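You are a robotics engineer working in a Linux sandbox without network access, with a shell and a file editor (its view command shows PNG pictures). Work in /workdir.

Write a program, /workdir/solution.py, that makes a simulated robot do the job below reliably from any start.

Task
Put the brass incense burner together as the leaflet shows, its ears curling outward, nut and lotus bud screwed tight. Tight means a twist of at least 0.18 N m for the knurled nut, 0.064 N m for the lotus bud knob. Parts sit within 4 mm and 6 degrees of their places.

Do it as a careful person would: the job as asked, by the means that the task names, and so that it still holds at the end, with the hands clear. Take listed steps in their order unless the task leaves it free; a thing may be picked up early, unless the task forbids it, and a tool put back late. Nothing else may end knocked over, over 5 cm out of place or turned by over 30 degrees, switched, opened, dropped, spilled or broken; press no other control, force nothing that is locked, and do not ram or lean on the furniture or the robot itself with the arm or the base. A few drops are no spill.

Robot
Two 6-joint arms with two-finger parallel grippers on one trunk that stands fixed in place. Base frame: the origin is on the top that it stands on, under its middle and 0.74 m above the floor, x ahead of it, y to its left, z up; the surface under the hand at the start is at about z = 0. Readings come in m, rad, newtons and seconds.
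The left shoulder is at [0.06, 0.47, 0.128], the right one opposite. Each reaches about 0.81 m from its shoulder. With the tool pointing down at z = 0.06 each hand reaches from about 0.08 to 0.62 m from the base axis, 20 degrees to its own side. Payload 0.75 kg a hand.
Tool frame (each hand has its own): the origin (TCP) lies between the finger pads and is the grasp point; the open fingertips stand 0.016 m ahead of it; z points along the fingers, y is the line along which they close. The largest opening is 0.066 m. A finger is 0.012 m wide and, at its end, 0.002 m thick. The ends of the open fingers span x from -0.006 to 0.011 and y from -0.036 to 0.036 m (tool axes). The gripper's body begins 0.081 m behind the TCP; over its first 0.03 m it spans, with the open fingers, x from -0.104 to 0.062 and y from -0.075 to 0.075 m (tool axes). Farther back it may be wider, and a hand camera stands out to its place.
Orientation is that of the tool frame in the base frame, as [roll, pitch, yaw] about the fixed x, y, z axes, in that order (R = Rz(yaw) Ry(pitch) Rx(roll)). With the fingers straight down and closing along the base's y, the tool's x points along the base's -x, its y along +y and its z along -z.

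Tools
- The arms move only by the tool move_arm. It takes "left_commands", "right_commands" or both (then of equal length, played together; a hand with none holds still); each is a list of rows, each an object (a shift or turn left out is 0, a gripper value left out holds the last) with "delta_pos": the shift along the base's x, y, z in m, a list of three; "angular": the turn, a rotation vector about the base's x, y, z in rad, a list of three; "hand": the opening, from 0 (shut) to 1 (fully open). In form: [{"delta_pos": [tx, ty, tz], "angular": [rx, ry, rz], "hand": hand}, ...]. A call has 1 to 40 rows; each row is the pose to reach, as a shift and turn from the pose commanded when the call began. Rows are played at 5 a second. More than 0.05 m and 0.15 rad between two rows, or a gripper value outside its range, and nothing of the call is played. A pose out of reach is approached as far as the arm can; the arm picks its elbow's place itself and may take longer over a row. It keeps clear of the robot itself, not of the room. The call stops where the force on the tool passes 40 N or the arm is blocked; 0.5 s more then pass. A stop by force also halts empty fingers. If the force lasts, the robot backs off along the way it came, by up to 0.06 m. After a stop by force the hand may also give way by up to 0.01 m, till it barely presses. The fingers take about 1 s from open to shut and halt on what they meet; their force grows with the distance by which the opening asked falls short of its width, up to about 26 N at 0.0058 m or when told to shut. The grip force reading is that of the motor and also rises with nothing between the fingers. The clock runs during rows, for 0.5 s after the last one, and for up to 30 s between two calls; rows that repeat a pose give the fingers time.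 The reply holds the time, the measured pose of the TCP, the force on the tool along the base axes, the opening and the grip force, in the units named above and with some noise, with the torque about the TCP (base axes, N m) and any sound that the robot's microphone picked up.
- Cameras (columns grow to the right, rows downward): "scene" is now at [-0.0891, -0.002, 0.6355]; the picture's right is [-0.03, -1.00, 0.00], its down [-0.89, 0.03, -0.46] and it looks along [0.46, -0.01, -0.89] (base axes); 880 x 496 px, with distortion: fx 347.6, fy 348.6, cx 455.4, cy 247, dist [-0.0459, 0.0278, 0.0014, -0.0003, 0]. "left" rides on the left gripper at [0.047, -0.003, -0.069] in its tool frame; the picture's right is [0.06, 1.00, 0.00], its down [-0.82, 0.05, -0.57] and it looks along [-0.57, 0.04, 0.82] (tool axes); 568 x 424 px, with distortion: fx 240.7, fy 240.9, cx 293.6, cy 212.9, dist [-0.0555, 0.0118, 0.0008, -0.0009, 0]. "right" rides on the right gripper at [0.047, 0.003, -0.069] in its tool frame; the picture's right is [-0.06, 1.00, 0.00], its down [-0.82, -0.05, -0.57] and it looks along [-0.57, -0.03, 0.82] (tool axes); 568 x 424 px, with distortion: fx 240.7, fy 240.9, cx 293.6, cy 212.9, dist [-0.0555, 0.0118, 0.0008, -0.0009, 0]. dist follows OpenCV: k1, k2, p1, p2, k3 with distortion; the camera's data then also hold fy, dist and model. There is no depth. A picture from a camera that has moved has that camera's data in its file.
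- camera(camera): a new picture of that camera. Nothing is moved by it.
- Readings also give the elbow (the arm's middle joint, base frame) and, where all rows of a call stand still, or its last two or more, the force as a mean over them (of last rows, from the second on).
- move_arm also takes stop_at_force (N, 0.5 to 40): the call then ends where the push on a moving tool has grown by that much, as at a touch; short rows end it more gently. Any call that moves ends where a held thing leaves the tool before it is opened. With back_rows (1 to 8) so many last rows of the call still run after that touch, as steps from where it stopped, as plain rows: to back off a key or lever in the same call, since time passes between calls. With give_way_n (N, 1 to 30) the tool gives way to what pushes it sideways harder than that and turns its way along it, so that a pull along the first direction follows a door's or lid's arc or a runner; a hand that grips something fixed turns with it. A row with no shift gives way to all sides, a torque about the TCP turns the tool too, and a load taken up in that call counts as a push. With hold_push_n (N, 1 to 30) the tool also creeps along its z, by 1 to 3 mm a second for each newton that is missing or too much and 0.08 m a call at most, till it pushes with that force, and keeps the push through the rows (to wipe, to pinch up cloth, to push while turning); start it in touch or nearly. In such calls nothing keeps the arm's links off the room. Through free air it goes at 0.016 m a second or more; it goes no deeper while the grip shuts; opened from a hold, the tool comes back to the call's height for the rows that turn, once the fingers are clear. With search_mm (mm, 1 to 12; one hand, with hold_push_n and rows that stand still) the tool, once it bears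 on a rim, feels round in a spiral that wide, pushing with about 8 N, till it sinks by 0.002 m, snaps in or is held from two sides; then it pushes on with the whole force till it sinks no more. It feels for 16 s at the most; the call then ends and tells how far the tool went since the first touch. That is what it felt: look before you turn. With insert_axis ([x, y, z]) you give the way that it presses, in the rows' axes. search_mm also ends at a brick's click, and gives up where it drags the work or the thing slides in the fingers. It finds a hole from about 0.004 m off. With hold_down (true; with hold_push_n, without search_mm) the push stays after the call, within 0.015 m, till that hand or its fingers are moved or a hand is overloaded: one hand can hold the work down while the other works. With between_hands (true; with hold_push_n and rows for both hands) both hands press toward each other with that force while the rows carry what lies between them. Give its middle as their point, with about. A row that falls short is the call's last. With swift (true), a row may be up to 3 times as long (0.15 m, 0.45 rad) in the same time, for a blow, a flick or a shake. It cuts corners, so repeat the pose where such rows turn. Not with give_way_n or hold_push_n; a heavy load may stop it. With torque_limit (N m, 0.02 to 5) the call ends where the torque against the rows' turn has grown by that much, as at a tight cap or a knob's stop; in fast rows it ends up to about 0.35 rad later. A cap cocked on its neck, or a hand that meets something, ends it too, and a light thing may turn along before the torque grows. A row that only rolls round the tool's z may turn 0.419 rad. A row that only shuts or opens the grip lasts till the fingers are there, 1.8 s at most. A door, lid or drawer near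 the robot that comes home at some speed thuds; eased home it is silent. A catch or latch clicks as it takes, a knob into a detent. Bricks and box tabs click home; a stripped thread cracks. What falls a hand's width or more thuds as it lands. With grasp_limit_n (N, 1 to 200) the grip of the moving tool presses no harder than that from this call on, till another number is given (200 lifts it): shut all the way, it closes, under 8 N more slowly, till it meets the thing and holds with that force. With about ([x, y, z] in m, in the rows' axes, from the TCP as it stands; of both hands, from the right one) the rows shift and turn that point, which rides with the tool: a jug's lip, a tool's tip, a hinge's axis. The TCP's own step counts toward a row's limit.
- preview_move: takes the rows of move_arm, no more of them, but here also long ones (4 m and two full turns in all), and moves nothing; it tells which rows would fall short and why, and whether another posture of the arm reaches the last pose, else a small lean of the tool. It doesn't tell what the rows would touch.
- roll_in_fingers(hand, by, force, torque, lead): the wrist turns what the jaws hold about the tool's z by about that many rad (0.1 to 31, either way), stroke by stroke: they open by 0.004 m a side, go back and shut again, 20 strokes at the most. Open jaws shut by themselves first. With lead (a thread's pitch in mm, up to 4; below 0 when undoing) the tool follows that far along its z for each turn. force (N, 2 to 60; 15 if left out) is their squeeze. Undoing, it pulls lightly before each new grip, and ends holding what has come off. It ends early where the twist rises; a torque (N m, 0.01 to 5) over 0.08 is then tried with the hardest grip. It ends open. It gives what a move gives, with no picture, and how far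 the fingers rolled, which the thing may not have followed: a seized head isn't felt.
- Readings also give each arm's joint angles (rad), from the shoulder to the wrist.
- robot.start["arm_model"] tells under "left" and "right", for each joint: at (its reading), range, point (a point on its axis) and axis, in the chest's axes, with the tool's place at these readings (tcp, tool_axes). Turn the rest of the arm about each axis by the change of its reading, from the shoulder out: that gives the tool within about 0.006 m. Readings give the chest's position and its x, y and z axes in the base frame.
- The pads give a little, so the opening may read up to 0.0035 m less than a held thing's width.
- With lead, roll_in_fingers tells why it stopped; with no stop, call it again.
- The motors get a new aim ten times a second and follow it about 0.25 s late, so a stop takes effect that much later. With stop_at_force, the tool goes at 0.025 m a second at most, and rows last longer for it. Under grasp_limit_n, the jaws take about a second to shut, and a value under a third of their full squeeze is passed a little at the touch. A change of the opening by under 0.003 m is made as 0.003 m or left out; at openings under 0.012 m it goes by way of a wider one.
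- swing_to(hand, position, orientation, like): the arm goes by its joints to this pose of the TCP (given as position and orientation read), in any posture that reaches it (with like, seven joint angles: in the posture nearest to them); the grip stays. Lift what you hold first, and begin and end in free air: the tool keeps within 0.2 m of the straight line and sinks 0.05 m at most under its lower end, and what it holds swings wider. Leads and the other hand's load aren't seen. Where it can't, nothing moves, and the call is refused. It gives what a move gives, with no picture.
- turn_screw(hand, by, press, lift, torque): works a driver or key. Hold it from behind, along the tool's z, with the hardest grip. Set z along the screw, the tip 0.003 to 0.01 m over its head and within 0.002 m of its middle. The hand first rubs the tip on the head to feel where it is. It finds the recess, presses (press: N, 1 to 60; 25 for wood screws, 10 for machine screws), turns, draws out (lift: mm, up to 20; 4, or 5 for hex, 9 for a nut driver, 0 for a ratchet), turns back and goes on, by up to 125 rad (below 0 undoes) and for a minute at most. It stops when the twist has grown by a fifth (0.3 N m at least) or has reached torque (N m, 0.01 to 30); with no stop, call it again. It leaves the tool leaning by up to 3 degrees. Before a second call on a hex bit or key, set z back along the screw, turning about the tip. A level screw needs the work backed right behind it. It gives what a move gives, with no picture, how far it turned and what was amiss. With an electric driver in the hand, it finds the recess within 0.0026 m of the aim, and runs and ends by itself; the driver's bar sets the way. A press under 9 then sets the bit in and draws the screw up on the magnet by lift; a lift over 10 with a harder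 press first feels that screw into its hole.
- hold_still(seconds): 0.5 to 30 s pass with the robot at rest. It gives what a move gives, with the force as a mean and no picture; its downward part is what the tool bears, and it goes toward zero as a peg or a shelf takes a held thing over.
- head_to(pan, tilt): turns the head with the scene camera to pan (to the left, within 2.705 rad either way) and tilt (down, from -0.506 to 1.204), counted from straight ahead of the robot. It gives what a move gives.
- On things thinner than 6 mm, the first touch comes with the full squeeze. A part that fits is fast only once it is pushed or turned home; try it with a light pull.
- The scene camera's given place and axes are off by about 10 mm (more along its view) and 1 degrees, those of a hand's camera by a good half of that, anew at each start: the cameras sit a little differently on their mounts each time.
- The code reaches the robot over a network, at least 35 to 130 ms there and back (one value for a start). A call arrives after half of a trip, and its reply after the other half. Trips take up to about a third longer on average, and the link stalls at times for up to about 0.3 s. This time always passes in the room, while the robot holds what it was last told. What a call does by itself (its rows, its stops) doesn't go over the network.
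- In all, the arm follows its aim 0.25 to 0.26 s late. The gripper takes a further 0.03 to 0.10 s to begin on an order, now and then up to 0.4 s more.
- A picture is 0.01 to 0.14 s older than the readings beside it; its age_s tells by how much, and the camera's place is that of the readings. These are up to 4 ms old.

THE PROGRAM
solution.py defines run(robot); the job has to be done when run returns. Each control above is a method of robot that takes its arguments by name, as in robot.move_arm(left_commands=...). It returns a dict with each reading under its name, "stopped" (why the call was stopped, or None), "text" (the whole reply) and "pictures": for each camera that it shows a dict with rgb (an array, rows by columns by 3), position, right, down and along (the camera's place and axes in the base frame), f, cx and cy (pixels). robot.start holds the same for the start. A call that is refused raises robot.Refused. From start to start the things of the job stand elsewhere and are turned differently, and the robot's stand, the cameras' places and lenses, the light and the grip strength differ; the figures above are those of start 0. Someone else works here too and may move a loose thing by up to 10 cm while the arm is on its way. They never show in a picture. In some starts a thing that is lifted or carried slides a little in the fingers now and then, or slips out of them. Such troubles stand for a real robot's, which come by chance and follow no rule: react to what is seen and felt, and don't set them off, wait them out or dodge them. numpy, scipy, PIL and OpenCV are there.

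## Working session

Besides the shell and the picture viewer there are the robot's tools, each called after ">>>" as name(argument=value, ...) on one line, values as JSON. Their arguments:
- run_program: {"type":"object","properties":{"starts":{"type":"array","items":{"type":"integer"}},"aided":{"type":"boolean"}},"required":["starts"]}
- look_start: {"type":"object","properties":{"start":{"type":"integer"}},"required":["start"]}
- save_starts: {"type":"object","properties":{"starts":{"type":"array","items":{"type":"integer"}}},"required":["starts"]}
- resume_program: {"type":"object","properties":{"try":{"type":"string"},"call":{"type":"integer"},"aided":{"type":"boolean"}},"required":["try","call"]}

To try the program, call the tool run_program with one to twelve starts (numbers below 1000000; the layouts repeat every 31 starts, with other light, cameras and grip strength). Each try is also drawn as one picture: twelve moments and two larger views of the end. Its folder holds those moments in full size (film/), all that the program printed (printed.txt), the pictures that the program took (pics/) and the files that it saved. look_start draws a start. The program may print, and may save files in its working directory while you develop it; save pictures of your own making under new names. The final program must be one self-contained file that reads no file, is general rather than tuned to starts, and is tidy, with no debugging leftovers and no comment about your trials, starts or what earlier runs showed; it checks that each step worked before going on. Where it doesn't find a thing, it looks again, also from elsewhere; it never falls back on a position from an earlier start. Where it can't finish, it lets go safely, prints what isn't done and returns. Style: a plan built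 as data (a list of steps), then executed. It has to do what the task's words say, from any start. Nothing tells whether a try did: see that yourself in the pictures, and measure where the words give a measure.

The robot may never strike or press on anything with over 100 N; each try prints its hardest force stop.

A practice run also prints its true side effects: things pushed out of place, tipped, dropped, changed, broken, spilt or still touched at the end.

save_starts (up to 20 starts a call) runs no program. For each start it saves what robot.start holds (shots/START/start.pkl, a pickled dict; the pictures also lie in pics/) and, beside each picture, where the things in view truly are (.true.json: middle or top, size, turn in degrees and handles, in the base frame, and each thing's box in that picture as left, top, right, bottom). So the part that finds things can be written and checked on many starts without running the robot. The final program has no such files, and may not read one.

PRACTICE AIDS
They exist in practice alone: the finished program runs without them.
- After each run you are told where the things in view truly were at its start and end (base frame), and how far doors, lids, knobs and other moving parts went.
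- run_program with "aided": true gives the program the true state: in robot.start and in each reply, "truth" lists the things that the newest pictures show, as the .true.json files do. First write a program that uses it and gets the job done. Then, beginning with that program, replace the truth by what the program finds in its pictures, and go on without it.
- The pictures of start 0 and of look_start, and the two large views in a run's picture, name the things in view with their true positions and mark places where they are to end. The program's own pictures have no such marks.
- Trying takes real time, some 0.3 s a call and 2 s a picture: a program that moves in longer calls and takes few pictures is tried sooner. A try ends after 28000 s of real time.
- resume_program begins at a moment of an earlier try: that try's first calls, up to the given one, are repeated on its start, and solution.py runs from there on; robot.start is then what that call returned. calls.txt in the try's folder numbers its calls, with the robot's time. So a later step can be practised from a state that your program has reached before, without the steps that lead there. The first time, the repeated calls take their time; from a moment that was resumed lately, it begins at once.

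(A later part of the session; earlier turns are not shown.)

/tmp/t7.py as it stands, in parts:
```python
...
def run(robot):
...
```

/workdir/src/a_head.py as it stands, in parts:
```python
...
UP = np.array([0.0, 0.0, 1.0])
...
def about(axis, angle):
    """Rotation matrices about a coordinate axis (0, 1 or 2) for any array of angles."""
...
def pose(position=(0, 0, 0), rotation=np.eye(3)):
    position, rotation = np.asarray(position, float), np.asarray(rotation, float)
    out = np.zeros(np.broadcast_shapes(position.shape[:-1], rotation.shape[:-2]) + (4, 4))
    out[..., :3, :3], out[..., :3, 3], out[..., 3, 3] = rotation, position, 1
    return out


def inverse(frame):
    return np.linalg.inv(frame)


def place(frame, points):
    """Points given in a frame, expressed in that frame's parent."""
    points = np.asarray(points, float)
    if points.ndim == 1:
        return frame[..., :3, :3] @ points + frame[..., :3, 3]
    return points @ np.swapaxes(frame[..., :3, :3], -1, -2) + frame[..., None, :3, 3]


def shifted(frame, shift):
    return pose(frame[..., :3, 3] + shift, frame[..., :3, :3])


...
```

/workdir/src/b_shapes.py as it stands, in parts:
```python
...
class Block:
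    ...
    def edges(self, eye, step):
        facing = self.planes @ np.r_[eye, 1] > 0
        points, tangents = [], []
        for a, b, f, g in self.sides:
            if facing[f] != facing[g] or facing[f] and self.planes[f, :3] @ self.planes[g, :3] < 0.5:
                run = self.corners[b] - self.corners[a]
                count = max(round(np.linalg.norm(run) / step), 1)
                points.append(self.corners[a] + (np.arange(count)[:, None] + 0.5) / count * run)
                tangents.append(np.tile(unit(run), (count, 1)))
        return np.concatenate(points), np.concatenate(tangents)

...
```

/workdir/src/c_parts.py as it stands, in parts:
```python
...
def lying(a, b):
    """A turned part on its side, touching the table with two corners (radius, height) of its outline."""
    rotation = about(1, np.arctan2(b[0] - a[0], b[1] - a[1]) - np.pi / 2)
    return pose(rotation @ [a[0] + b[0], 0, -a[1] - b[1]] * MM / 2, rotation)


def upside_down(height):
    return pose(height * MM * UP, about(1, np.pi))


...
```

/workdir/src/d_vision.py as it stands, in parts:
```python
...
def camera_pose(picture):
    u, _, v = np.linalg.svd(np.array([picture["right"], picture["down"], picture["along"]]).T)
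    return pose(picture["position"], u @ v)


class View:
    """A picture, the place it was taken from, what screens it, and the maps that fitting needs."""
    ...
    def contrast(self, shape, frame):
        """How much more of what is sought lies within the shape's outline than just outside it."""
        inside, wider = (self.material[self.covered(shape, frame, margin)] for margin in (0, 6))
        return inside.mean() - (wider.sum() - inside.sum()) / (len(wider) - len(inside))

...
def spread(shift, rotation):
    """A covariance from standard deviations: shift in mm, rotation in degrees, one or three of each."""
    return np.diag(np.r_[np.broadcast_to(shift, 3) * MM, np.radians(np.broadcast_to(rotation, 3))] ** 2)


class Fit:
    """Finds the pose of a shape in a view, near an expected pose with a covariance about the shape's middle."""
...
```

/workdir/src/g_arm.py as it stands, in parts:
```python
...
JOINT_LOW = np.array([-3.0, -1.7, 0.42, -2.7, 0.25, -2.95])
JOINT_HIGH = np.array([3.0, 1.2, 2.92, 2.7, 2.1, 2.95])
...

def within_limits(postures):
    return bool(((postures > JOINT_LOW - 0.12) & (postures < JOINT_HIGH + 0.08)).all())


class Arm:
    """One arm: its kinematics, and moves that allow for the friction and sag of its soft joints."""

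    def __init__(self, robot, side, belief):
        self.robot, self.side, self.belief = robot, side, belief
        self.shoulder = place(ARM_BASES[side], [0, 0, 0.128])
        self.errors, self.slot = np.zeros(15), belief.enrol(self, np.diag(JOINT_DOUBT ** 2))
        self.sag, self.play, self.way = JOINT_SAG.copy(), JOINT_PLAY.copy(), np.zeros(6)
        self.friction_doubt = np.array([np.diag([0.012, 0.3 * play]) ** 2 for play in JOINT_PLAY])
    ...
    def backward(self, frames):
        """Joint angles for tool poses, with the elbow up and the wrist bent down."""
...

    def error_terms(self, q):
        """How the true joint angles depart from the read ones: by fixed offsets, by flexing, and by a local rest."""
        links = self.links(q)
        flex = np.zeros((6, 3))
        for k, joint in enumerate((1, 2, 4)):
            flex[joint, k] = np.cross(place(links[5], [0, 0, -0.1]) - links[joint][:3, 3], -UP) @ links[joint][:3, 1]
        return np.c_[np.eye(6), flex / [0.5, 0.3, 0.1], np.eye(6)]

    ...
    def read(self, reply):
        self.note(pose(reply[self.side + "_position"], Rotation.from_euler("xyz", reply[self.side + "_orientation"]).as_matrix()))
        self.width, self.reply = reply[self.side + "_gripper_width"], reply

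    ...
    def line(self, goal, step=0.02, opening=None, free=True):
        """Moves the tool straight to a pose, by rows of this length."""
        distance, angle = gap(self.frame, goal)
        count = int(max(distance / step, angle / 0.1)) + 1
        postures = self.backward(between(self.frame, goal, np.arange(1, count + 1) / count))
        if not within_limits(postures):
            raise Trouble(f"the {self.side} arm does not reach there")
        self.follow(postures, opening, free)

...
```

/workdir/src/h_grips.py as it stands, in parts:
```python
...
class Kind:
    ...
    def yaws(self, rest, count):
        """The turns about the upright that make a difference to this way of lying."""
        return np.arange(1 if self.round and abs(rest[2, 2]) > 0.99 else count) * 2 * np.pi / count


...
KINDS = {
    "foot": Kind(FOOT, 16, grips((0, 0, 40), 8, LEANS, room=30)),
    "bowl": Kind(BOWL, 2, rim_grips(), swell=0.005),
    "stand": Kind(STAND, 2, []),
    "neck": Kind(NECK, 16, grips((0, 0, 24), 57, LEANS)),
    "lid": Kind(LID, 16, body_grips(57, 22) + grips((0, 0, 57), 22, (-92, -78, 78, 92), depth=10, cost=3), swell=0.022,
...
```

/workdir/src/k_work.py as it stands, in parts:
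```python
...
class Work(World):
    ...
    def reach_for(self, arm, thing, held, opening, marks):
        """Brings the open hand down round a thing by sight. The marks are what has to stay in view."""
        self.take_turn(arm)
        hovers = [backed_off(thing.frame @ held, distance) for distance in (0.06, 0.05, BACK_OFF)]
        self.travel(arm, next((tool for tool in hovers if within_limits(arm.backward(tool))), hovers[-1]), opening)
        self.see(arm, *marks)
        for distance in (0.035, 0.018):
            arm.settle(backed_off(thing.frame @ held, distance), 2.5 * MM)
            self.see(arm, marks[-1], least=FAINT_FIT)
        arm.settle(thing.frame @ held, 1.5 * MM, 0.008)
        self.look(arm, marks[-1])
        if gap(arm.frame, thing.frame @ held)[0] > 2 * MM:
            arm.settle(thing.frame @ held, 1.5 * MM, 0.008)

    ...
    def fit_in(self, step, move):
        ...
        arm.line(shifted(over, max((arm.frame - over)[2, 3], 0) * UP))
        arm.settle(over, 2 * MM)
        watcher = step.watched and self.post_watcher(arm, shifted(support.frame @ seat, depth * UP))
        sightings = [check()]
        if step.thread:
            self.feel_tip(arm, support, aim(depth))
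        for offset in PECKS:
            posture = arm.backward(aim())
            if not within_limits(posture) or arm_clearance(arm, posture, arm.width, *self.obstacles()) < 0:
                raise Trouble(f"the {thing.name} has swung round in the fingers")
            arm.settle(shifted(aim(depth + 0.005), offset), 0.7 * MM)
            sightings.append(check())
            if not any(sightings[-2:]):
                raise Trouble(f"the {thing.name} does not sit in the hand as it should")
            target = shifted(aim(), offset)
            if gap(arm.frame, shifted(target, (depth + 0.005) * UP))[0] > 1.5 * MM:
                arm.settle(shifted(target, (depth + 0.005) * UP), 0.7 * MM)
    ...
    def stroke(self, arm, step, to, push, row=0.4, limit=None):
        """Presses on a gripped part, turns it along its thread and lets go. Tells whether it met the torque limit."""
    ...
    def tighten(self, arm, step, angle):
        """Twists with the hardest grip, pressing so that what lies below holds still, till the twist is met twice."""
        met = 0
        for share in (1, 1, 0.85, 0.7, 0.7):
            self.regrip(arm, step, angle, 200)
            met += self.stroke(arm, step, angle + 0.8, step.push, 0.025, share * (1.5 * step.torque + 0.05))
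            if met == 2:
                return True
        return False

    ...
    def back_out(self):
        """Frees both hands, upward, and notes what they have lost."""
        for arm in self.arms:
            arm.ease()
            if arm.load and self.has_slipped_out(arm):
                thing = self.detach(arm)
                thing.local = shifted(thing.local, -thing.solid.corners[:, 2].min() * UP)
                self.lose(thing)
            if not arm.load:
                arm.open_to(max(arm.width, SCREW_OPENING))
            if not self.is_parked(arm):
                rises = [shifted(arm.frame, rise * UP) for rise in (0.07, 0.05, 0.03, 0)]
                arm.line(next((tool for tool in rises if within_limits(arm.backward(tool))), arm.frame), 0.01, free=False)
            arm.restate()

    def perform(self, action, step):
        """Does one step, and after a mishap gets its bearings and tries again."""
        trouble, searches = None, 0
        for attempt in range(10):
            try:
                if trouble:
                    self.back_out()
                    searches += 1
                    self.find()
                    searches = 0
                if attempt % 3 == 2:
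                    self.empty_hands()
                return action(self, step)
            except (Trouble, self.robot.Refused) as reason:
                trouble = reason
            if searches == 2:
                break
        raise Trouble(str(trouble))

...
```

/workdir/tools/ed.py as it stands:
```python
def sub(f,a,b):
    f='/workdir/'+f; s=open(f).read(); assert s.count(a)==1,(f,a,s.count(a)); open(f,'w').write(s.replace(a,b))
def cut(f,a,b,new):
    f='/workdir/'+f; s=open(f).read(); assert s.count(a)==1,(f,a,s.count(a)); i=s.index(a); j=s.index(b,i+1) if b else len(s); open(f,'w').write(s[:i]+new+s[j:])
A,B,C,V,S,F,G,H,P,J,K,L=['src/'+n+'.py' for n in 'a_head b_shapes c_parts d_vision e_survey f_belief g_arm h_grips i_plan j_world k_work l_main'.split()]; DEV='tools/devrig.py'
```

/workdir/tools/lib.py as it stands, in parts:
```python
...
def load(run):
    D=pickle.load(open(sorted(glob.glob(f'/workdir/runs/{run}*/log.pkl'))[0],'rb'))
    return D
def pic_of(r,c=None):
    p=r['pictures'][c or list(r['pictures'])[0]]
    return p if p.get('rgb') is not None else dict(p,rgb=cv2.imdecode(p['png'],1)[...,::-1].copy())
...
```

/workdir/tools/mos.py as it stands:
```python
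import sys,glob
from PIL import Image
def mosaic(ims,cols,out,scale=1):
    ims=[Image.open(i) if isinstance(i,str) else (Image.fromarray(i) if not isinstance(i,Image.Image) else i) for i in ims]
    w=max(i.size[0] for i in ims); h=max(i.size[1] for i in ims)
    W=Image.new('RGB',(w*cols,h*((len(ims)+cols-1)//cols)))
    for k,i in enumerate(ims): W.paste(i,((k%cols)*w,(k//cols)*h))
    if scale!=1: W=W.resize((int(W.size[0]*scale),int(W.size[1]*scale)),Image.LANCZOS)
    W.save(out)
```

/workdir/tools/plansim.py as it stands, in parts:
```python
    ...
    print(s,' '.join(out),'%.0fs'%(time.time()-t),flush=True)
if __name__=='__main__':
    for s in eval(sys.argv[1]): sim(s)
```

```bash
cd /workdir; for d in runs/033_* runs/031_*; do echo "== $d"; awk '/mark tighten bud/{f=1} f' $d/printed.txt | grep -E "twist \{'torque|regrip|mark tighten" | sed "s/'torque_limit': //; s/'hold_push_n': //" | cut -c1-170 | head -9; done 2>/dev/null | head -150
```

```text
== runs/033_start143
[599 908s] == mark tighten bud
[604 914s]   regrip h 61.5 in hand [-0.2  0.1 24.8] w 25.1 {'bud': (0.203, 39.0), 'lid': (0.157, 89.0), 'foot': (0.04, -92.0)}
[607 921s]   twist {0.14600000000000002, 9} False roll -0.353 cmd -0.355 z 203.5 F [ 3.6 -7.2  6. ] Tz 0.12 w 25.1
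[612 926s]   regrip h 61.8 in hand [-0.6  0.3 21.4] w 25.1 {'bud': (0.203, 35.0), 'lid': (0.157, 85.0), 'foot': (0.04, -92.0)}
[615 936s]   twist {0.14600000000000002, 9} False roll -0.035 cmd -0.037 z 191.5 F [ 5.  -9.3  9.1] Tz 0.11 w 21.1
[622 943s]   regrip h 61.9 in hand [ 0.2  0.3 23.4] w 25.4 {'bud': (0.203, 26.0), 'lid': (0.156, 76.0), 'foot': (0.04, -92.0)}
[625 948s]   twist {0.12410000000000002, 9} False roll -0.458 cmd -0.456 z 205.6 F [ 3.5 -7.3  8.3] Tz 0.09 w 25.4
== runs/033_start147
== runs/033_start148
[616 946s] == mark tighten bud
[621 952s]   regrip h 61.5 in hand [ 1.1 -0.  25.1] w 25.2 {'bud': (0.203, 93.0), 'lid': (0.156, -39.0), 'foot': (0.04, -97.0)}
[624 963s]   twist {0.14600000000000002, 9} False roll -0.086 cmd -0.083 z 203.8 F [ 2.8 -6.6  6.8] Tz 0.11 w 25.4
[629 969s]   regrip h 61.4 in hand [ 1.3  0.7 21.3] w 25.4 {'bud': (0.203, 81.0), 'lid': (0.156, -50.0), 'foot': (0.04, -97.0)}
[632 979s]   twist {0.14600000000000002, 9} False roll -0.092 cmd -0.088 z 190.8 F [ 3.3 -7.2  5.8] Tz 0.10 w 21.4
[640 988s]   regrip h 61.7 in hand [-0.3 -0.1 24.9] w 25.2 {'bud': (0.203, 70.0), 'lid': (0.157, -61.0), 'foot': (0.04, -97.0)}
[643 993s]   twist {0.12410000000000002, 9} False roll -0.451 cmd -0.450 z 207.8 F [-0.4  2.4 -0.1] Tz 0.06 w 25.2
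== runs/033_start151
[621 977s] == mark tighten bud
[624 981s]   regrip h 61.2 in hand [-0.2  0.5 23.7] w 25.1 {'bud': (0.203, 127.0), 'lid': (0.157, -6.0), 'foot': (0.04, 169.0)}
[627 988s]   twist {0.14600000000000002, 9} False roll -0.370 cmd -0.368 z 205.3 F [ 3.6 -8.   7.6] Tz 0.03 w 25.1
[632 992s]   regrip h 61.7 in hand [ 0.2  0.4 24.3] w 25.1 {'bud': (0.203, 119.0), 'lid': (0.156, -14.0), 'foot': (0.04, 169.0)}
[635 997s]   twist {0.14600000000000002, 9} False roll -0.471 cmd -0.469 z 206.3 F [ 3.  -8.1  6.6] Tz 0.13 w 24.8
== runs/033_start152
== runs/033_start153
[676 1031s] == mark tighten bud
[681 1036s]   regrip h 61.8 in hand [-0.1 -0.8 25.1] w 25.5 {'bud': (0.203, 45.0), 'lid': (0.157, 0.0), 'foot': (0.04, 39.0)}
[684 1041s]   twist {0.14600000000000002, 9} False roll -0.449 cmd -0.449 z 207.1 F [-0.5 -2.  -1.1] Tz -0.00 w 25.5
[689 1046s]   regrip h 61.8 in hand [ 0.7  0.2 25.7] w 25.3 {'bud': (0.203, 42.0), 'lid': (0.156, -3.0), 'foot': (0.04, 39.0)}
[692 1050s]   twist {0.14600000000000002, 9} False roll -0.459 cmd -0.458 z 207.6 F [ 0.5 -0.4 -0.8] Tz 0.06 w 25.3
== runs/033_start154
[668 1069s] == mark tighten bud
[673 1074s]   regrip h 62.3 in hand [ 0.5  0.2 23.5] w 25.4 {'bud': (0.203, -114.0), 'lid': (0.156, 135.0), 'foot': (0.04, 78.0)}
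[675 1089s]   twist {0.14600000000000002, 9} True roll 0.275 cmd 0.300 z 192.7 F [ 1.1  5.9 19.2] Tz -0.23 w 21.4
[682 1096s]   regrip h 63.2 in hand [-0.9 -0.8 22.3] w 25.4 {'bud': (0.203, -135.0), 'lid': (0.156, 118.0), 'foot': (0.04, 77.0)}
[685 1106s]   twist {0.14600000000000002, 9} False roll -0.151 cmd -0.150 z 194.6 F [0.9 0.  2.3] Tz 0.08 w 21.7
[692 1112s]   regrip h 62.8 in hand [-0.  -0.6 24.1] w 25.4 {'bud': (0.203, -140.0), 'lid': (0.156, 113.0), 'foot': (0.04, 77.0)}
[695 1117s]   twist {0.12410000000000002, 9} False roll -0.457 cmd -0.454 z 206.9 F [ 0.9 -0.6  2.1] Tz 0.16 w 25.4
[700 1122s]   regrip h 63.3 in hand [ 0.4  0.7 24.1] w 25.4 {'bud': (0.203, -142.0), 'lid': (0.157, 111.0), 'foot': (0.04, 77.0)}
[703 1126s]   twist {0.10220000000000001, 9} False roll -0.477 cmd -0.473 z 207.2 F [ 0.4 -0.5  2.4] Tz 0.14 w 25.4
== runs/033_start156
[776 1126s] == mark tighten bud
[779 1129s]   regrip h 61.6 in hand [-0.2  0.4 24.6] w 25.5 {'bud': (0.203, -8.0), 'lid': (0.156, 97.0), 'foot': (0.04, 94.0)}
[782 1134s]   twist {0.14600000000000002, 9} False roll -0.452 cmd -0.451 z 206.8 F [-2.2  4.9  0.5] Tz 0.06 w 25.5
[789 1141s]   regrip h 61.8 in hand [ 0.6 -1.1 22.7] w 25.2 {'bud': (0.203, -11.0), 'lid': (0.156, 95.0), 'foot': (0.04, 94.0)}
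[792 1146s]   twist {0.14600000000000002, 9} False roll -0.451 cmd -0.449 z 205.3 F [-2.7  6.2 -0.1] Tz 0.07 w 25.2
== runs/033_start160
[669 1034s] == mark tighten bud
[674 1040s]   regrip h 61.7 in hand [-0.8  0.3 24.7] w 24.8 {'bud': (0.203, 28.0), 'lid': (0.156, -83.0), 'foot': (0.04, -88.0)}
[677 1046s]   twist {0.14600000000000002, 9} False roll -0.417 cmd -0.418 z 206.3 F [3.2 6.9 6.9] Tz 0.02 w 24.8
[684 1053s]   regrip h 61.8 in hand [-0.3 -0.1 25.3] w 24.8 {'bud': (0.203, 23.0), 'lid': (0.157, -88.0), 'foot': (0.04, -88.0)}
[687 1058s]   twist {0.14600000000000002, 9} False roll -0.430 cmd -0.431 z 206.8 F [2.8 7.6 6.5] Tz 0.05 w 24.8
== runs/033_start165
[600 924s] == mark tighten bud
[605 930s]   regrip h 62.0 in hand [-0.  -0.4 23.5] w 25.2 {'bud': (0.203, -42.0), 'lid': (0.156, -158.0), 'foot': (0.04, -117.0)}
[608 942s]   twist {0.14600000000000002, 9} False roll -0.008 cmd -0.008 z 196.1 F [-2.2 -3.7 -0.1] Tz 0.01 w 22.4
[615 948s]   regrip h 62.4 in hand [-0.6 -0.7 24.9] w 25.4 {'bud': (0.203, -55.0), 'lid': (0.157, -172.0), 'foot': (0.04, -118.0)}
[618 958s]   twist {0.14600000000000002, 9} False roll -0.139 cmd -0.141 z 191.7 F [-3.9 -9.5 -0.5] Tz 0.03 w 21.2
[625 964s]   regrip h 62.0 in hand [ 0.9 -0.5 23.1] w 25.2 {'bud': (0.203, -62.0), 'lid': (0.157, -179.0), 'foot': (0.04, -118.0)}
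[628 970s]   twist {0.12410000000000002, 9} False roll -0.426 cmd -0.431 z 205.6 F [-2.4 -8.1 -0.6] Tz 0.06 w 25.3
[633 974s]   regrip h 61.6 in hand [ 1.6 -0.4 23.9] w 25.0 {'bud': (0.203, -65.0), 'lid': (0.157, 178.0), 'foot': (0.04, -118.0)}
[636 981s]   twist {0.10220000000000001, 9} False roll -0.349 cmd -0.351 z 205.7 F [-2.3 -6.2  0.5] Tz 0.07 w 25.1
== runs/033_start167
[859 1413s] == mark tighten bud
[864 1420s]   regrip h 61.5 in hand [-1.5 -0.1 22. ] w 25.3 {'bud': (0.203, 162.0), 'lid': (0.157, 53.0), 'foot': (0.04, 126.0)}
[867 1426s]   twist {0.14600000000000002, 9} False roll -0.417 cmd -0.418 z 204.1 F [-1.2  4.   0.5] Tz -0.00 w 25.3
[874 1434s]   regrip h 61.7 in hand [-0.5  0.3 23.8] w 24.9 {'bud': (0.203, 157.0), 'lid': (0.156, 51.0), 'foot': (0.04, 126.0)}
[877 1440s]   twist {0.14600000000000002, 9} False roll -0.412 cmd -0.414 z 205.7 F [-2.4  7.6  0.2] Tz 0.02 w 24.9
== runs/033_start171
[618 945s] == mark tighten bud
[623 951s]   regrip h 61.8 in hand [ 0.9 -0.2 23.9] w 24.9 {'bud': (0.203, -62.0), 'lid': (0.157, 102.0), 'foot': (0.04, 176.0)}
[626 957s]   twist {0.14600000000000002, 9} False roll -0.429 cmd -0.427 z 206.1 F [ 3.1 -7.2  6.2] Tz 0.04 w 24.9
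[631 962s]   regrip h 61.8 in hand [ 1.3  0.4 24. ] w 25.1 {'bud': (0.203, -63.0), 'lid': (0.157, 102.0), 'foot': (0.04, 176.0)}
[634 968s]   twist {0.14600000000000002, 9} False roll -0.344 cmd -0.341 z 206.3 F [ 2.5 -6.4  6.6] Tz 0.10 w 24.9
== runs/031_start110
[674 974s] == mark tighten bud
[679 979s]   regrip h 62.5 in hand [ 0.2 -0.1 23.9] w 25.4 {'bud': (0.204, 64.0), 'lid': (0.157, 179.0), 'foot': (0.04, -138.0)}
[681 989s]   twist {0.14600000000000002, 9} True roll 0.295 cmd 0.300 z 206.5 F [ 5.8 -9.5 21.5] Tz -0.07 w 25.4
[686 994s]   regrip h 62.3 in hand [ 0.2  1.5 25.5] w 25.1 {'bud': (0.204, 17.0), 'lid': (0.157, 178.0), 'foot': (0.04, -138.0)}
[688 1004s]   twist {0.14600000000000002, 9} True roll 0.289 cmd 0.300 z 199.3 F [ 1.1 -2.7 13.5] Tz -0.05 w 22.6
[695 1011s]   regrip h 62.1 in hand [ 0.8 -0.5 23.7] w 25.4 {'bud': (0.203, -28.0), 'lid': (0.157, 178.0), 'foot': (0.04, -138.0)}
[697 1020s]   twist {0.12410000000000002, 9} True roll 0.294 cmd 0.300 z 198.9 F [ 2.8 -6.2 14.7] Tz -0.05 w 22.8
[704 1027s]   regrip h 61.7 in hand [-0.2 -1.7 23.8] w 25.1 {'bud': (0.203, -72.0), 'lid': (0.157, 179.0), 'foot': (0.04, -138.0)}
[707 1041s]   twist {0.10220000000000001, 9} False roll 0.102 cmd 0.104 z 204.4 F [-4.   6.1  0.1] Tz 0.03 w 25.1
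== runs/031_start111
[718 1105s] == mark tighten bud
[721 1108s]   regrip h 61.2 in hand [ 0.3 -0.  23.1] w 25.0 {'bud': (0.203, -79.0), 'lid': (0.156, 121.0), 'foot': (0.04, -71.0)}
[724 1115s]   twist {0.14600000000000002, 9} False roll -0.290 cmd -0.291 z 204.2 F [-2.3  4.8 -0.2] Tz 0.05 w 25.0
[729 1120s]   regrip h 61.2 in hand [ 1.   0.9 22.1] w 25.0 {'bud': (0.203, -88.0), 'lid': (0.157, 113.0), 'foot': (0.04, -71.0)}
[732 1132s]   twist {0.14600000000000002, 9} False roll -0.018 cmd -0.017 z 195.6 F [-1.4  3.7 -0.3] Tz 0.02 w 21.8
[739 1139s]   regrip h 61.5 in hand [-0.8 -0.2 24.3] w 25.0 {'bud': (0.203, -105.0), 'lid': (0.156, 96.0), 'foot': (0.04, -71.0)}
[742 1144s]   twist {0.12410000000000002, 9} False roll -0.489 cmd -0.486 z 206.4 F [ 0.2 -0.4  1.2] Tz 0.10 w 25.0
== runs/031_start112
[602 909s] == mark tighten bud
[608 916s]   regrip h 61.3 in hand [ 2.1  0.1 23.3] w 24.8 {'bud': (0.203, -109.0), 'lid': (0.156, -57.0), 'foot': (0.04, -92.0)}
[611 923s]   twist {0.14600000000000002, 9} False roll -0.335 cmd -0.332 z 204.8 F [-5.  10.4 -1.3] Tz 0.02 w 24.8
[616 928s]   regrip h 61.8 in hand [ 1.3  0.4 25.3] w 25.1 {'bud': (0.203, -116.0), 'lid': (0.157, -65.0), 'foot': (0.04, -92.0)}
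[619 936s]   twist {0.14600000000000002, 9} False roll -0.238 cmd -0.236 z 204.9 F [ 4.3 -8.9  8.4] Tz 0.06 w 24.8
== runs/031_start113
== runs/031_start114
[763 1167s] == mark tighten bud
[766 1170s]   regrip h 61.4 in hand [ 0.7  1.5 25. ] w 25.3 {'bud': (0.203, -13.0), 'lid': (0.157, -173.0), 'foot': (0.04, -75.0)}
[769 1176s]   twist {0.14600000000000002, 9} False roll -0.449 cmd -0.449 z 206.9 F [0.5 0.7 0.1] Tz 0.03 w 25.3
[774 1180s]   regrip h 61.4 in hand [ 1.2  0.2 25. ] w 25.3 {'bud': (0.203, -15.0), 'lid': (0.156, -173.0), 'foot': (0.04, -75.0)}
[777 1185s]   twist {0.14600000000000002, 9} False roll -0.482 cmd -0.479 z 207.0 F [0.7 0.4 0.8] Tz 0.06 w 25.3
== runs/031_start115
[679 1011s] == mark tighten bud
[684 1017s]   regrip h 61.6 in hand [-0.3  0.4 24. ] w 24.8 {'bud': (0.203, 172.0), 'lid': (0.157, 153.0), 'foot': (0.04, 158.0)}
[687 1022s]   twist {0.14600000000000002, 9} False roll -0.468 cmd -0.466 z 205.6 F [2.7 6.  5.5] Tz 0.13 w 24.8
[692 1026s]   regrip h 62.0 in hand [-0.2 -0.2 24.1] w 24.8 {'bud': (0.203, 171.0), 'lid': (0.156, 153.0), 'foot': (0.04, 158.0)}
[695 1031s]   twist {0.14600000000000002, 9} False roll -0.467 cmd -0.464 z 206.0 F [1.  3.7 3.3] Tz 0.09 w 24.8
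== runs/031_start116
== runs/031_start117
[653 998s] == mark tighten bud
[656 1001s]   regrip h 61.7 in hand [ 0.7  0.4 22. ] w 25.5 {'bud': (0.203, 137.0), 'lid': (0.157, -66.0), 'foot': (0.04, -97.0)}
[659 1013s]   twist {0.14600000000000002, 9} False roll -0.062 cmd -0.062 z 192.5 F [ 2.7 -7.1  5.5] Tz 0.08 w 21.3
[666 1020s]   regrip h 62.1 in hand [-0.  -0.  23.7] w 25.1 {'bud': (0.203, 126.0), 'lid': (0.156, -77.0), 'foot': (0.04, -97.0)}
[669 1025s]   twist {0.14600000000000002, 9} False roll -0.442 cmd -0.442 z 206.3 F [ 1.7 -3.8  4.2] Tz 0.04 w 25.1
[674 1030s]   regrip h 62.0 in hand [ 1.3  0.8 24.1] w 25.1 {'bud': (0.203, 122.0), 'lid': (0.156, -80.0), 'foot': (0.04, -97.0)}
[677 1035s]   twist {0.12410000000000002, 9} False roll -0.478 cmd -0.474 z 206.4 F [-0.6  2.4  0.4] Tz 0.04 w 25.1
== runs/031_start118
[700 1016s] == mark tighten bud
[705 1021s]   regrip h 61.6 in hand [ 1.3  0.1 23.6] w 25.2 {'bud': (0.203, 54.0), 'lid': (0.156, -33.0), 'foot': (0.04, -35.0)}
[708 1032s]   twist {0.14600000000000002, 9} False roll 0.007 cmd 0.011 z 191.8 F [-1.2 -5.6  0.2] Tz 0.07 w 21.2
[715 1039s]   regrip h 61.6 in hand [-0.7 -0.1 21.5] w 23.8 {'bud': (0.203, 33.0), 'lid': (0.157, -54.0), 'foot': (0.04, -35.0)}
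[717 1054s]   twist {0.14600000000000002, 9} True roll 0.294 cmd 0.300 z 190.4 F [ 3.1  8.6 20.3] Tz -0.07 w 21.5
[724 1061s]   regrip h 61.9 in hand [-1.2  0.3 24.4] w 25.1 {'bud': (0.203, 5.0), 'lid': (0.157, -82.0), 'foot': (0.04, -35.0)}
[727 1069s]   twist {0.12410000000000002, 9} False roll -0.246 cmd -0.245 z 195.5 F [-1.  -5.8  0. ] Tz 0.06 w 21.6
[734 1075s]   regrip h 61.7 in hand [-1.  -0.2 23.1] w 25.3 {'bud': (0.203, -12.0), 'lid': (0.156, -99.0), 'foot': (0.04, -35.0)}
[737 1080s]   twist {0.10220000000000001, 9} False roll -0.471 cmd -0.466 z 205.1 F [-1.  -8.7 -0.6] Tz 0.04 w 25.3
== runs/031_start119
[760 1168s] == mark tighten bud
[763 1171s]   regrip h 61.5 in hand [-0.5 -0.6 23.3] w 25.0 {'bud': (0.203, 124.0), 'lid': (0.157, -47.0), 'foot': (0.04, 167.0)}
[766 1182s]   twist {0.14600000000000002, 9} False roll -0.035 cmd -0.033 z 194.8 F [ 0.3  0.8 -0.1] Tz 0.03 w 21.8
[773 1189s]   regrip h 61.7 in hand [-0.1  0.1 25.3] w 25.4 {'bud': (0.203, 104.0), 'lid': (0.157, -67.0), 'foot': (0.04, 167.0)}
[776 1198s]   twist {0.14600000000000002, 9} False roll -0.218 cmd -0.216 z 204.2 F [-0.2  2.3  0.3] Tz 0.10 w 25.4
[781 1202s]   regrip h 61.8 in hand [ 0.6  0.5 22.4] w 25.4 {'bud': (0.203, 96.0), 'lid': (0.156, -75.0), 'foot': (0.04, 167.0)}
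[784 1209s]   twist {0.12410000000000002, 9} False roll -0.373 cmd -0.372 z 196.6 F [-0.6  1.7  0.3] Tz 0.07 w 22.1
[791 1215s]   regrip h 62.0 in hand [-0.3 -0.6 23.7] w 25.4 {'bud': (0.203, 92.0), 'lid': (0.157, -78.0), 'foot': (0.04, 167.0)}
[794 1221s]   twist {0.10220000000000001, 9} False roll -0.399 cmd -0.402 z 204.7 F [-1.2  3.5 -0.3] Tz 0.03 w 25.4
== runs/031_start120
== runs/031_start137
[1001 1452s] == mark tighten bud
[1006 1457s]   regrip h 61.7 in hand [ 0.6 -0.1 23.6] w 25.2 {'bud': (0.203, -47.0), 'lid': (0.157, -139.0), 'foot': (0.04, -87.0)}
[1009 1463s]   twist {0.14600000000000002, 9} False roll -0.394 cmd -0.393 z 204.8 F [0.2 1.  0.5] Tz 0.07 w 25.2
[1014 1468s]   regrip h 61.6 in hand [ 1.6 -0.6 23.3] w 25.2 {'bud': (0.203, -51.0), 'lid': (0.157, -144.0), 'foot': (0.04, -87.0)}
[1017 1476s]   twist {0.14600000000000002, 9} False roll -0.256 cmd -0.254 z 203.1 F [2.6 6.2 3.2] Tz 0.13 w 25.2
```

```bash
cd /workdir/tools; python - <<'E'
from ed import *
# joint limits relative to the present posture
cut(G,'def within_limits(postures):','class Arm:','')
sub(G,'''    def error_terms(self, q):''','''    def reaches(self, postures):
        """Whether postures keep within the joints' limits, or at least go no farther out than the present one."""
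        low, high = np.minimum(JOINT_LOW - 0.12, self.posture - 0.01), np.maximum(JOINT_HIGH + 0.08, self.posture + 0.01)
        return bool(((postures > low) & (postures < high)).all())

    def error_terms(self, q):''')
sub(G,'if not within_limits(postures):','if not self.reaches(postures):')
sub(P,'within_limits(postures)','arm.reaches(postures)')
sub(K,'if within_limits(arm.backward(tool))), hovers[-1])','if arm.reaches(arm.backward(tool))), hovers[-1])')
sub(K,'if not within_limits(posture) or','if not arm.reaches(posture) or')
sub(K,'''                rises = [shifted(arm.frame, rise * UP) for rise in (0.07, 0.05, 0.03, 0)]
                arm.line(next((tool for tool in rises if within_limits(arm.backward(tool))), arm.frame), 0.01, free=False)
''','''                rises = [shifted(arm.frame, rise * UP) for rise in (0.07, 0.05, 0.03)]
                arm.line(next((tool for tool in rises if arm.reaches(arm.backward(tool))), arm.frame), 0.01, free=False)
''')
sub(B,'        points, tangents = [], []\n        for a, b, f, g','        points, tangents = [np.zeros((0, 3))], [np.zeros((0, 3))]\n        for a, b, f, g')
sub(K,'except (Trouble, self.robot.Refused) as reason:','except (Trouble, self.robot.Refused, ValueError, cv2.error) as reason:')
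sub(K,'''            met += self.stroke(arm, step, angle + 0.8, step.push, 0.025, share * (1.5 * step.torque + 0.05))''',
'''            push, limit = int(step.push * np.sqrt(share)), share * (1.5 * step.torque + 0.05)
            met += self.stroke(arm, step, angle + 0.8, push, 0.025, limit)''')
E
cd ..; grep -n within_limits -r src tools/*.py /tmp/t[3-7].py; grep -h -E "inspected|taken for" runs/033_*/printed.txt | head -50
```

```text
/tmp/t6.py:13:                        if within_limits(arm.backward(t)) and t[2, 2] < -0.45: arm.line(t); break
[61 90s] inspected nut err [ 0.  -2.1  0.3] tilt 90 yaw -32 -31.0
[87 142s] inspected bud err [ 2.9 -1.2  0.3] tilt 90 yaw -100 -100.0
[67 105s] inspected nut err [2.  1.3 0.3] tilt 90 yaw -245 116.0
[95 163s] inspected bud err [2.6 2.6 0.3] tilt 90 yaw 87 89.0
[143 253s] inspected nut err [ 1.5 -0.3  0.3] tilt 90 yaw -31 -32.0
[483 765s] inspected bud err [-0.4 -0.1  0.3] tilt 90 yaw -153 -154.0
[506 796s] inspected bud err [-6.5 -1.7  0.3] tilt 90 yaw -153 -64.0
[63 96s] inspected bud err [-1.3 -0.3  0.3] tilt 90 yaw -134 -134.0
[90 135s] inspected nut err [-0.8  3.1  0.3] tilt 90 yaw -254 106.0
[89 148s] inspected bud err [ 2.1 -1.3  0.3] tilt 90 yaw -125 -124.0
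[157 271s] inspected nut err [3.1 3.8 0.3] tilt 90 yaw 73 73.0
[57 82s] inspected bud err [0.6 1.5 0.3] tilt 90 yaw -65 -64.0
[83 115s] inspected nut err [-0.3  1.1  0.3] tilt 90 yaw -154 -153.0
[547 806s] inspected neck err [-0.8 -0.8 -0. ] tilt 0 yaw 0 -113.0
[74 107s] inspected bud err [2.2 1.2 0.3] tilt 90 yaw -258 100.0
[98 148s] inspected bud err [-0.5  0.5  0.3] tilt 90 yaw -262 -171.0
[126 192s] inspected nut err [-1.1  2.3  0.3] tilt 90 yaw -208 153.0
[53 81s] inspected bud err [-2.6  0.3  0.3] tilt 90 yaw -1 -1.0
[79 118s] inspected nut err [-1.4  2.1  0.3] tilt 90 yaw -217 143.0
[58 92s] inspected bud err [0.4 0.9 0.3] tilt 90 yaw 6 6.0
[124 215s] inspected nut err [1.1 0.4 0.3] tilt 90 yaw 7 8.0
[529 869s] inspected bud err [2.7 0.8 1.3] tilt 123 yaw -170 -107.0
[543 895s] inspected bud err [-4.9  4.6  9.1] tilt 123 yaw -33 -107.0
[605 976s] inspected bud err [ 3.3 -1.8  1.3] tilt 123 yaw -121 140.0
[620 1010s] inspected bud err [1.3 2.1 1.3] tilt 123 yaw -170 140.0
[634 1036s] inspected bud err [-6.7 -0.3  1.3] tilt 123 yaw -170 140.0
[714 1176s] inspected bud err [ 1.8 -0.7  1.3] tilt 123 yaw -28 -108.0
[76 118s] inspected bud err [3.6 2.4 0.3] tilt 90 yaw -238 123.0
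[149 232s] inspected nut err [3.7 0.  0.3] tilt 90 yaw -186 175.0
```

```bash
cd /workdir; cat > /tmp/insp.py <<'E'
import sys,re; sys.path.insert(0,'/workdir/tools')
from lib import *
from multiprocessing import Pool
CONE=lying((13.2,24.2),(1.5,42.2))
def job(d):
    txt=open(d+'/printed.txt').read(); out=[]
    rows=re.findall(r'\[(\d+) \d+s\] inspected (bud|nut) err \[(.*?)\] tilt (\d+)',txt)
    if not rows: return out
    D=pickle.load(open(d+'/log.pkl','rb'))
    for call,name,err,tilt in rows:
        call=int(call); r=D['log'][call][2]; side=list(r['pictures'])[0]; pic=pic_of(r)
        nx=[n for n in D['notes'] if n['call']>call and side in D['log'][n['call']][2]['pictures']]
        if not nx: continue
        n=nx[0]; given=camera_pose(D['log'][n['call']][2]['pictures'][side])
        cam=camera_pose(pic); corr=n['cam']@inverse(given); cam=corr@cam
        tr=[o for o in r['truth'] if o['name'].split()[-1].replace('knob','bud')==name]
        if not tr: continue
        mid=np.array(tr[0]['centre'])
        view=View(pic,cam); cov=spread([7,7,3],[1.5,1.5,25]); res={}
        for kn,rests in (('nut',[*KINDS['nut'].rests,upside_down(39)]),('bud',[*KINDS['bud'].rests[:2],CONE])):
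            kind=KINDS[kn]
            for k,rest in enumerate(rests):
                best=-9
                for yaw in kind.yaws(rest,4):
                    fr=pose(rotation=about(2,yaw+0.4))@rest; fr=shifted(fr,(mid-place(fr,kind.shape.middle))*[1,1,0])
                    f=Fit(view,kind.shape,fr,cov).run(4,np.radians([-30,0,30]))
                    best=max(best,f.merit+1.5*view.contrast(kind.shape,f.frame))
                res[kn+str(k)]=best
        out.append('%s %d %s tilt %s  '%(d[-12:],call,name,tilt)+' '.join('%s %.2f'%kv for kv in res.items())+'  -> '+max(res,key=res.get))
    return out
if __name__=='__main__':
    print(CONE, np.degrees(np.arccos(CONE[2,2])))
    ds=sorted(glob.glob('/workdir/runs/03[13]_*'))+sorted(glob.glob('/workdir/runs/029_*'))
    with Pool(4) as p:
        for o in p.imap(job,[d for d in ds if glob.glob(d+'/log.pkl')]):
            for l in o: print(l,flush=True)
E
nproc; time timeout 560 python /tmp/insp.py
```

```text
2
[[-0.54  0.   -0.84  0.02]
 [ 0.    1.    0.    0.  ]
 [ 0.84  0.   -0.54  0.02]
 [ 0.    0.    0.    1.  ]] 123.02386755579664
031_start110 106 nut tilt 90  nut0 1.81 nut1 0.86 nut2 1.06 bud0 1.24 bud1 1.05 bud2 1.11  -> nut0
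031_start110 559 bud tilt 90  nut0 1.17 nut1 0.89 nut2 0.98 bud0 1.90 bud1 1.04 bud2 1.73  -> bud0
031_start111 57 bud tilt 90  nut0 1.04 nut1 1.35 nut2 1.25 bud0 1.75 bud1 1.25 bud2 1.44  -> bud0
031_start111 121 nut tilt 90  nut0 1.83 nut1 1.17 nut2 1.12 bud0 1.24 bud1 1.14 bud2 1.27  -> nut0
031_start112 57 nut tilt 90  nut0 0.10 nut1 -0.02 nut2 -0.08 bud0 -0.02 bud1 -0.02 bud2 0.01  -> nut0
031_start112 82 bud tilt 90  nut0 1.14 nut1 0.40 nut2 0.95 bud0 1.79 bud1 1.16 bud2 1.33  -> bud0
031_start113 77 bud tilt 90  nut0 1.16 nut1 1.32 nut2 1.44 bud0 1.84 bud1 1.22 bud2 1.47  -> bud0
031_start113 155 nut tilt 90  nut0 1.79 nut1 1.35 nut2 1.35 bud0 1.40 bud1 1.22 bud2 1.18  -> nut0
031_start114 116 bud tilt 90  nut0 1.16 nut1 0.92 nut2 0.92 bud0 1.73 bud1 1.21 bud2 1.59  -> bud0
031_start114 182 nut tilt 90  nut0 1.90 nut1 0.74 nut2 0.62 bud0 1.17 bud1 0.99 bud2 1.10  -> nut0
031_start115 126 nut tilt 90  nut0 1.90 nut1 0.91 nut2 0.87 bud0 1.12 bud1 1.06 bud2 1.08  -> nut0
031_start115 524 bud tilt 90  nut0 0.93 nut1 0.89 nut2 0.78 bud0 1.87 bud1 0.94 bud2 1.54  -> bud0
031_start116 97 bud tilt 90  nut0 0.88 nut1 0.73 nut2 0.97 bud0 1.62 bud1 1.02 bud2 1.43  -> bud0
031_start116 173 nut tilt 90  nut0 1.77 nut1 0.95 nut2 1.07 bud0 1.27 bud1 1.17 bud2 1.21  -> nut0
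031_start117 56 nut tilt 90  nut0 0.60 nut1 -0.03 nut2 0.08 bud0 0.57 bud1 0.08 bud2 0.59  -> nut0
031_start117 83 bud tilt 90  nut0 1.10 nut1 1.27 nut2 1.13 bud0 1.63 bud1 1.17 bud2 1.47  -> bud0
031_start118 57 nut tilt 90  nut0 1.79 nut1 0.99 nut2 1.06 bud0 1.27 bud1 1.12 bud2 1.19  -> nut0
031_start118 527 bud tilt 90  nut0 1.11 nut1 1.20 nut2 1.27 bud0 1.80 bud1 1.27 bud2 1.57  -> bud0
031_start119 69 bud tilt 90  nut0 1.14 nut1 1.45 nut2 1.35 bud0 1.71 bud1 1.32 bud2 1.51  -> bud0
031_start119 160 nut tilt 90  nut0 1.93 nut1 1.11 nut2 1.11 bud0 1.30 bud1 1.21 bud2 1.19  -> nut0
031_start120 93 nut tilt 90  nut0 1.94 nut1 0.56 nut2 1.02 bud0 1.09 bud1 0.72 bud2 1.05  -> nut0
031_start120 128 nut tilt 90  nut0 1.77 nut1 0.89 nut2 1.09 bud0 1.17 bud1 1.00 bud2 1.22  -> nut0
031_start137 59 nut tilt 90  nut0 1.95 nut1 1.07 nut2 1.04 bud0 1.10 bud1 1.02 bud2 1.19  -> nut0
031_start137 86 bud tilt 90  nut0 1.13 nut1 0.86 nut2 0.82 bud0 1.75 bud1 1.19 bud2 1.30  -> bud0
033_start143 61 nut tilt 90  nut0 0.01 nut1 -0.13 nut2 -0.10 bud0 -0.01 bud1 -0.12 bud2 -0.02  -> nut0
033_start143 87 bud tilt 90  nut0 1.06 nut1 0.12 nut2 0.51 bud0 1.70 bud1 0.81 bud2 1.06  -> bud0
033_start148 67 nut tilt 90  nut0 1.80 nut1 0.44 nut2 0.71 bud0 1.24 bud1 0.64 bud2 1.00  -> nut0
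033_start148 95 bud tilt 90  nut0 1.09 nut1 1.11 nut2 1.00 bud0 1.71 bud1 1.07 bud2 1.47  -> bud0
033_start151 143 nut tilt 90  nut0 1.81 nut1 0.29 nut2 0.66 bud0 1.14 bud1 0.98 bud2 1.16  -> nut0
033_start151 483 bud tilt 90  nut0 1.09 nut1 1.05 nut2 1.09 bud0 1.73 bud1 1.16 bud2 1.43  -> bud0
033_start151 506 bud tilt 90  nut0 1.11 nut1 1.03 nut2 1.04 bud0 1.87 bud1 1.18 bud2 1.53  -> bud0
033_start153 63 bud tilt 90  nut0 1.09 nut1 1.02 nut2 1.12 bud0 1.78 bud1 1.04 bud2 1.54  -> bud0
033_start153 90 nut tilt 90  nut0 1.89 nut1 0.54 nut2 0.59 bud0 1.18 bud1 1.02 bud2 1.15  -> nut0
033_start154 89 bud tilt 90  nut0 1.26 nut1 1.03 nut2 1.19 bud0 1.82 bud1 1.26 bud2 1.31  -> bud0
033_start154 157 nut tilt 90  nut0 1.61 nut1 0.90 nut2 0.87 bud0 0.94 bud1 0.87 bud2 0.90  -> nut0
033_start156 57 bud tilt 90  nut0 1.08 nut1 1.08 nut2 1.09 bud0 1.85 bud1 1.20 bud2 1.62  -> bud0
033_start156 83 nut tilt 90  nut0 1.80 nut1 0.68 nut2 0.74 bud0 1.19 bud1 0.92 bud2 1.09  -> nut0
033_start160 74 bud tilt 90  nut0 1.22 nut1 0.68 nut2 0.67 bud0 1.83 bud1 0.98 bud2 1.69  -> bud0
033_start160 98 bud tilt 90  nut0 1.17 nut1 -0.08 nut2 0.64 bud0 1.23 bud1 0.87 bud2 1.36  -> bud2
033_start160 126 nut tilt 90  nut0 1.81 nut1 0.28 nut2 0.68 bud0 0.71 bud1 0.37 bud2 0.88  -> nut0
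033_start165 53 bud tilt 90  nut0 1.07 nut1 1.23 nut2 0.92 bud0 1.71 bud1 1.02 bud2 1.44  -> bud0
033_start165 79 nut tilt 90  nut0 1.74 nut1 1.10 nut2 1.02 bud0 1.18 bud1 1.09 bud2 1.13  -> nut0
033_start167 58 bud tilt 90  nut0 0.83 nut1 1.03 nut2 0.96 bud0 1.75 bud1 1.20 bud2 1.46  -> bud0
033_start167 124 nut tilt 90  nut0 1.87 nut1 1.18 nut2 1.19 bud0 1.26 bud1 1.17 bud2 1.30  -> nut0
033_start167 529 bud tilt 123  nut0 0.93 nut1 1.14 nut2 0.82 bud0 1.26 bud1 1.20 bud2 1.82  -> bud2
033_start167 543 bud tilt 123  nut0 0.94 nut1 1.19 nut2 1.01 bud0 1.23 bud1 1.39 bud2 1.82  -> bud2
033_start167 605 bud tilt 123  nut0 0.90 nut1 0.81 nut2 0.73 bud0 1.47 bud1 1.09 bud2 1.67  -> bud2
033_start167 620 bud tilt 123  nut0 1.10 nut1 1.19 nut2 0.99 bud0 1.42 bud1 1.24 bud2 1.95  -> bud2
033_start167 634 bud tilt 123  nut0 0.96 nut1 1.15 nut2 0.98 bud0 1.28 bud1 1.24 bud2 1.93  -> bud2
033_start167 714 bud tilt 123  nut0 0.99 nut1 1.03 nut2 0.94 bud0 1.61 bud1 1.21 bud2 1.76  -> bud2
033_start171 76 bud tilt 90  nut0 1.12 nut1 1.28 nut2 1.16 bud0 1.88 bud1 1.16 bud2 1.54  -> bud0
033_start171 149 nut tilt 90  nut0 1.87 nut1 0.95 nut2 1.03 bud0 1.25 bud1 1.02 bud2 1.16  -> nut0
029_start100 91 nut tilt 90  nut0 1.79 nut1 1.11 nut2 1.09 bud0 1.20 bud1 1.15 bud2 1.22  -> nut0
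029_start100 116 nut tilt 90  nut0 1.74 nut1 1.20 nut2 1.02 bud0 1.24 bud1 1.04 bud2 1.01  -> nut0
029_start106 55 nut tilt 90  nut0 1.90 nut1 1.00 nut2 1.07 bud0 1.29 bud1 1.03 bud2 1.06  -> nut0
029_start106 82 bud tilt 90  nut0 1.15 nut1 0.84 nut2 0.83 bud0 1.65 bud1 1.18 bud2 1.49  -> bud0
029_start106 202 nut tilt 0  nut0 0.85 nut1 1.56 nut2 1.06 bud0 1.21 bud1 1.63 bud2 1.30  -> bud1
real	0m36.937s
user	1m6.621s
sys	0m1.834s
```

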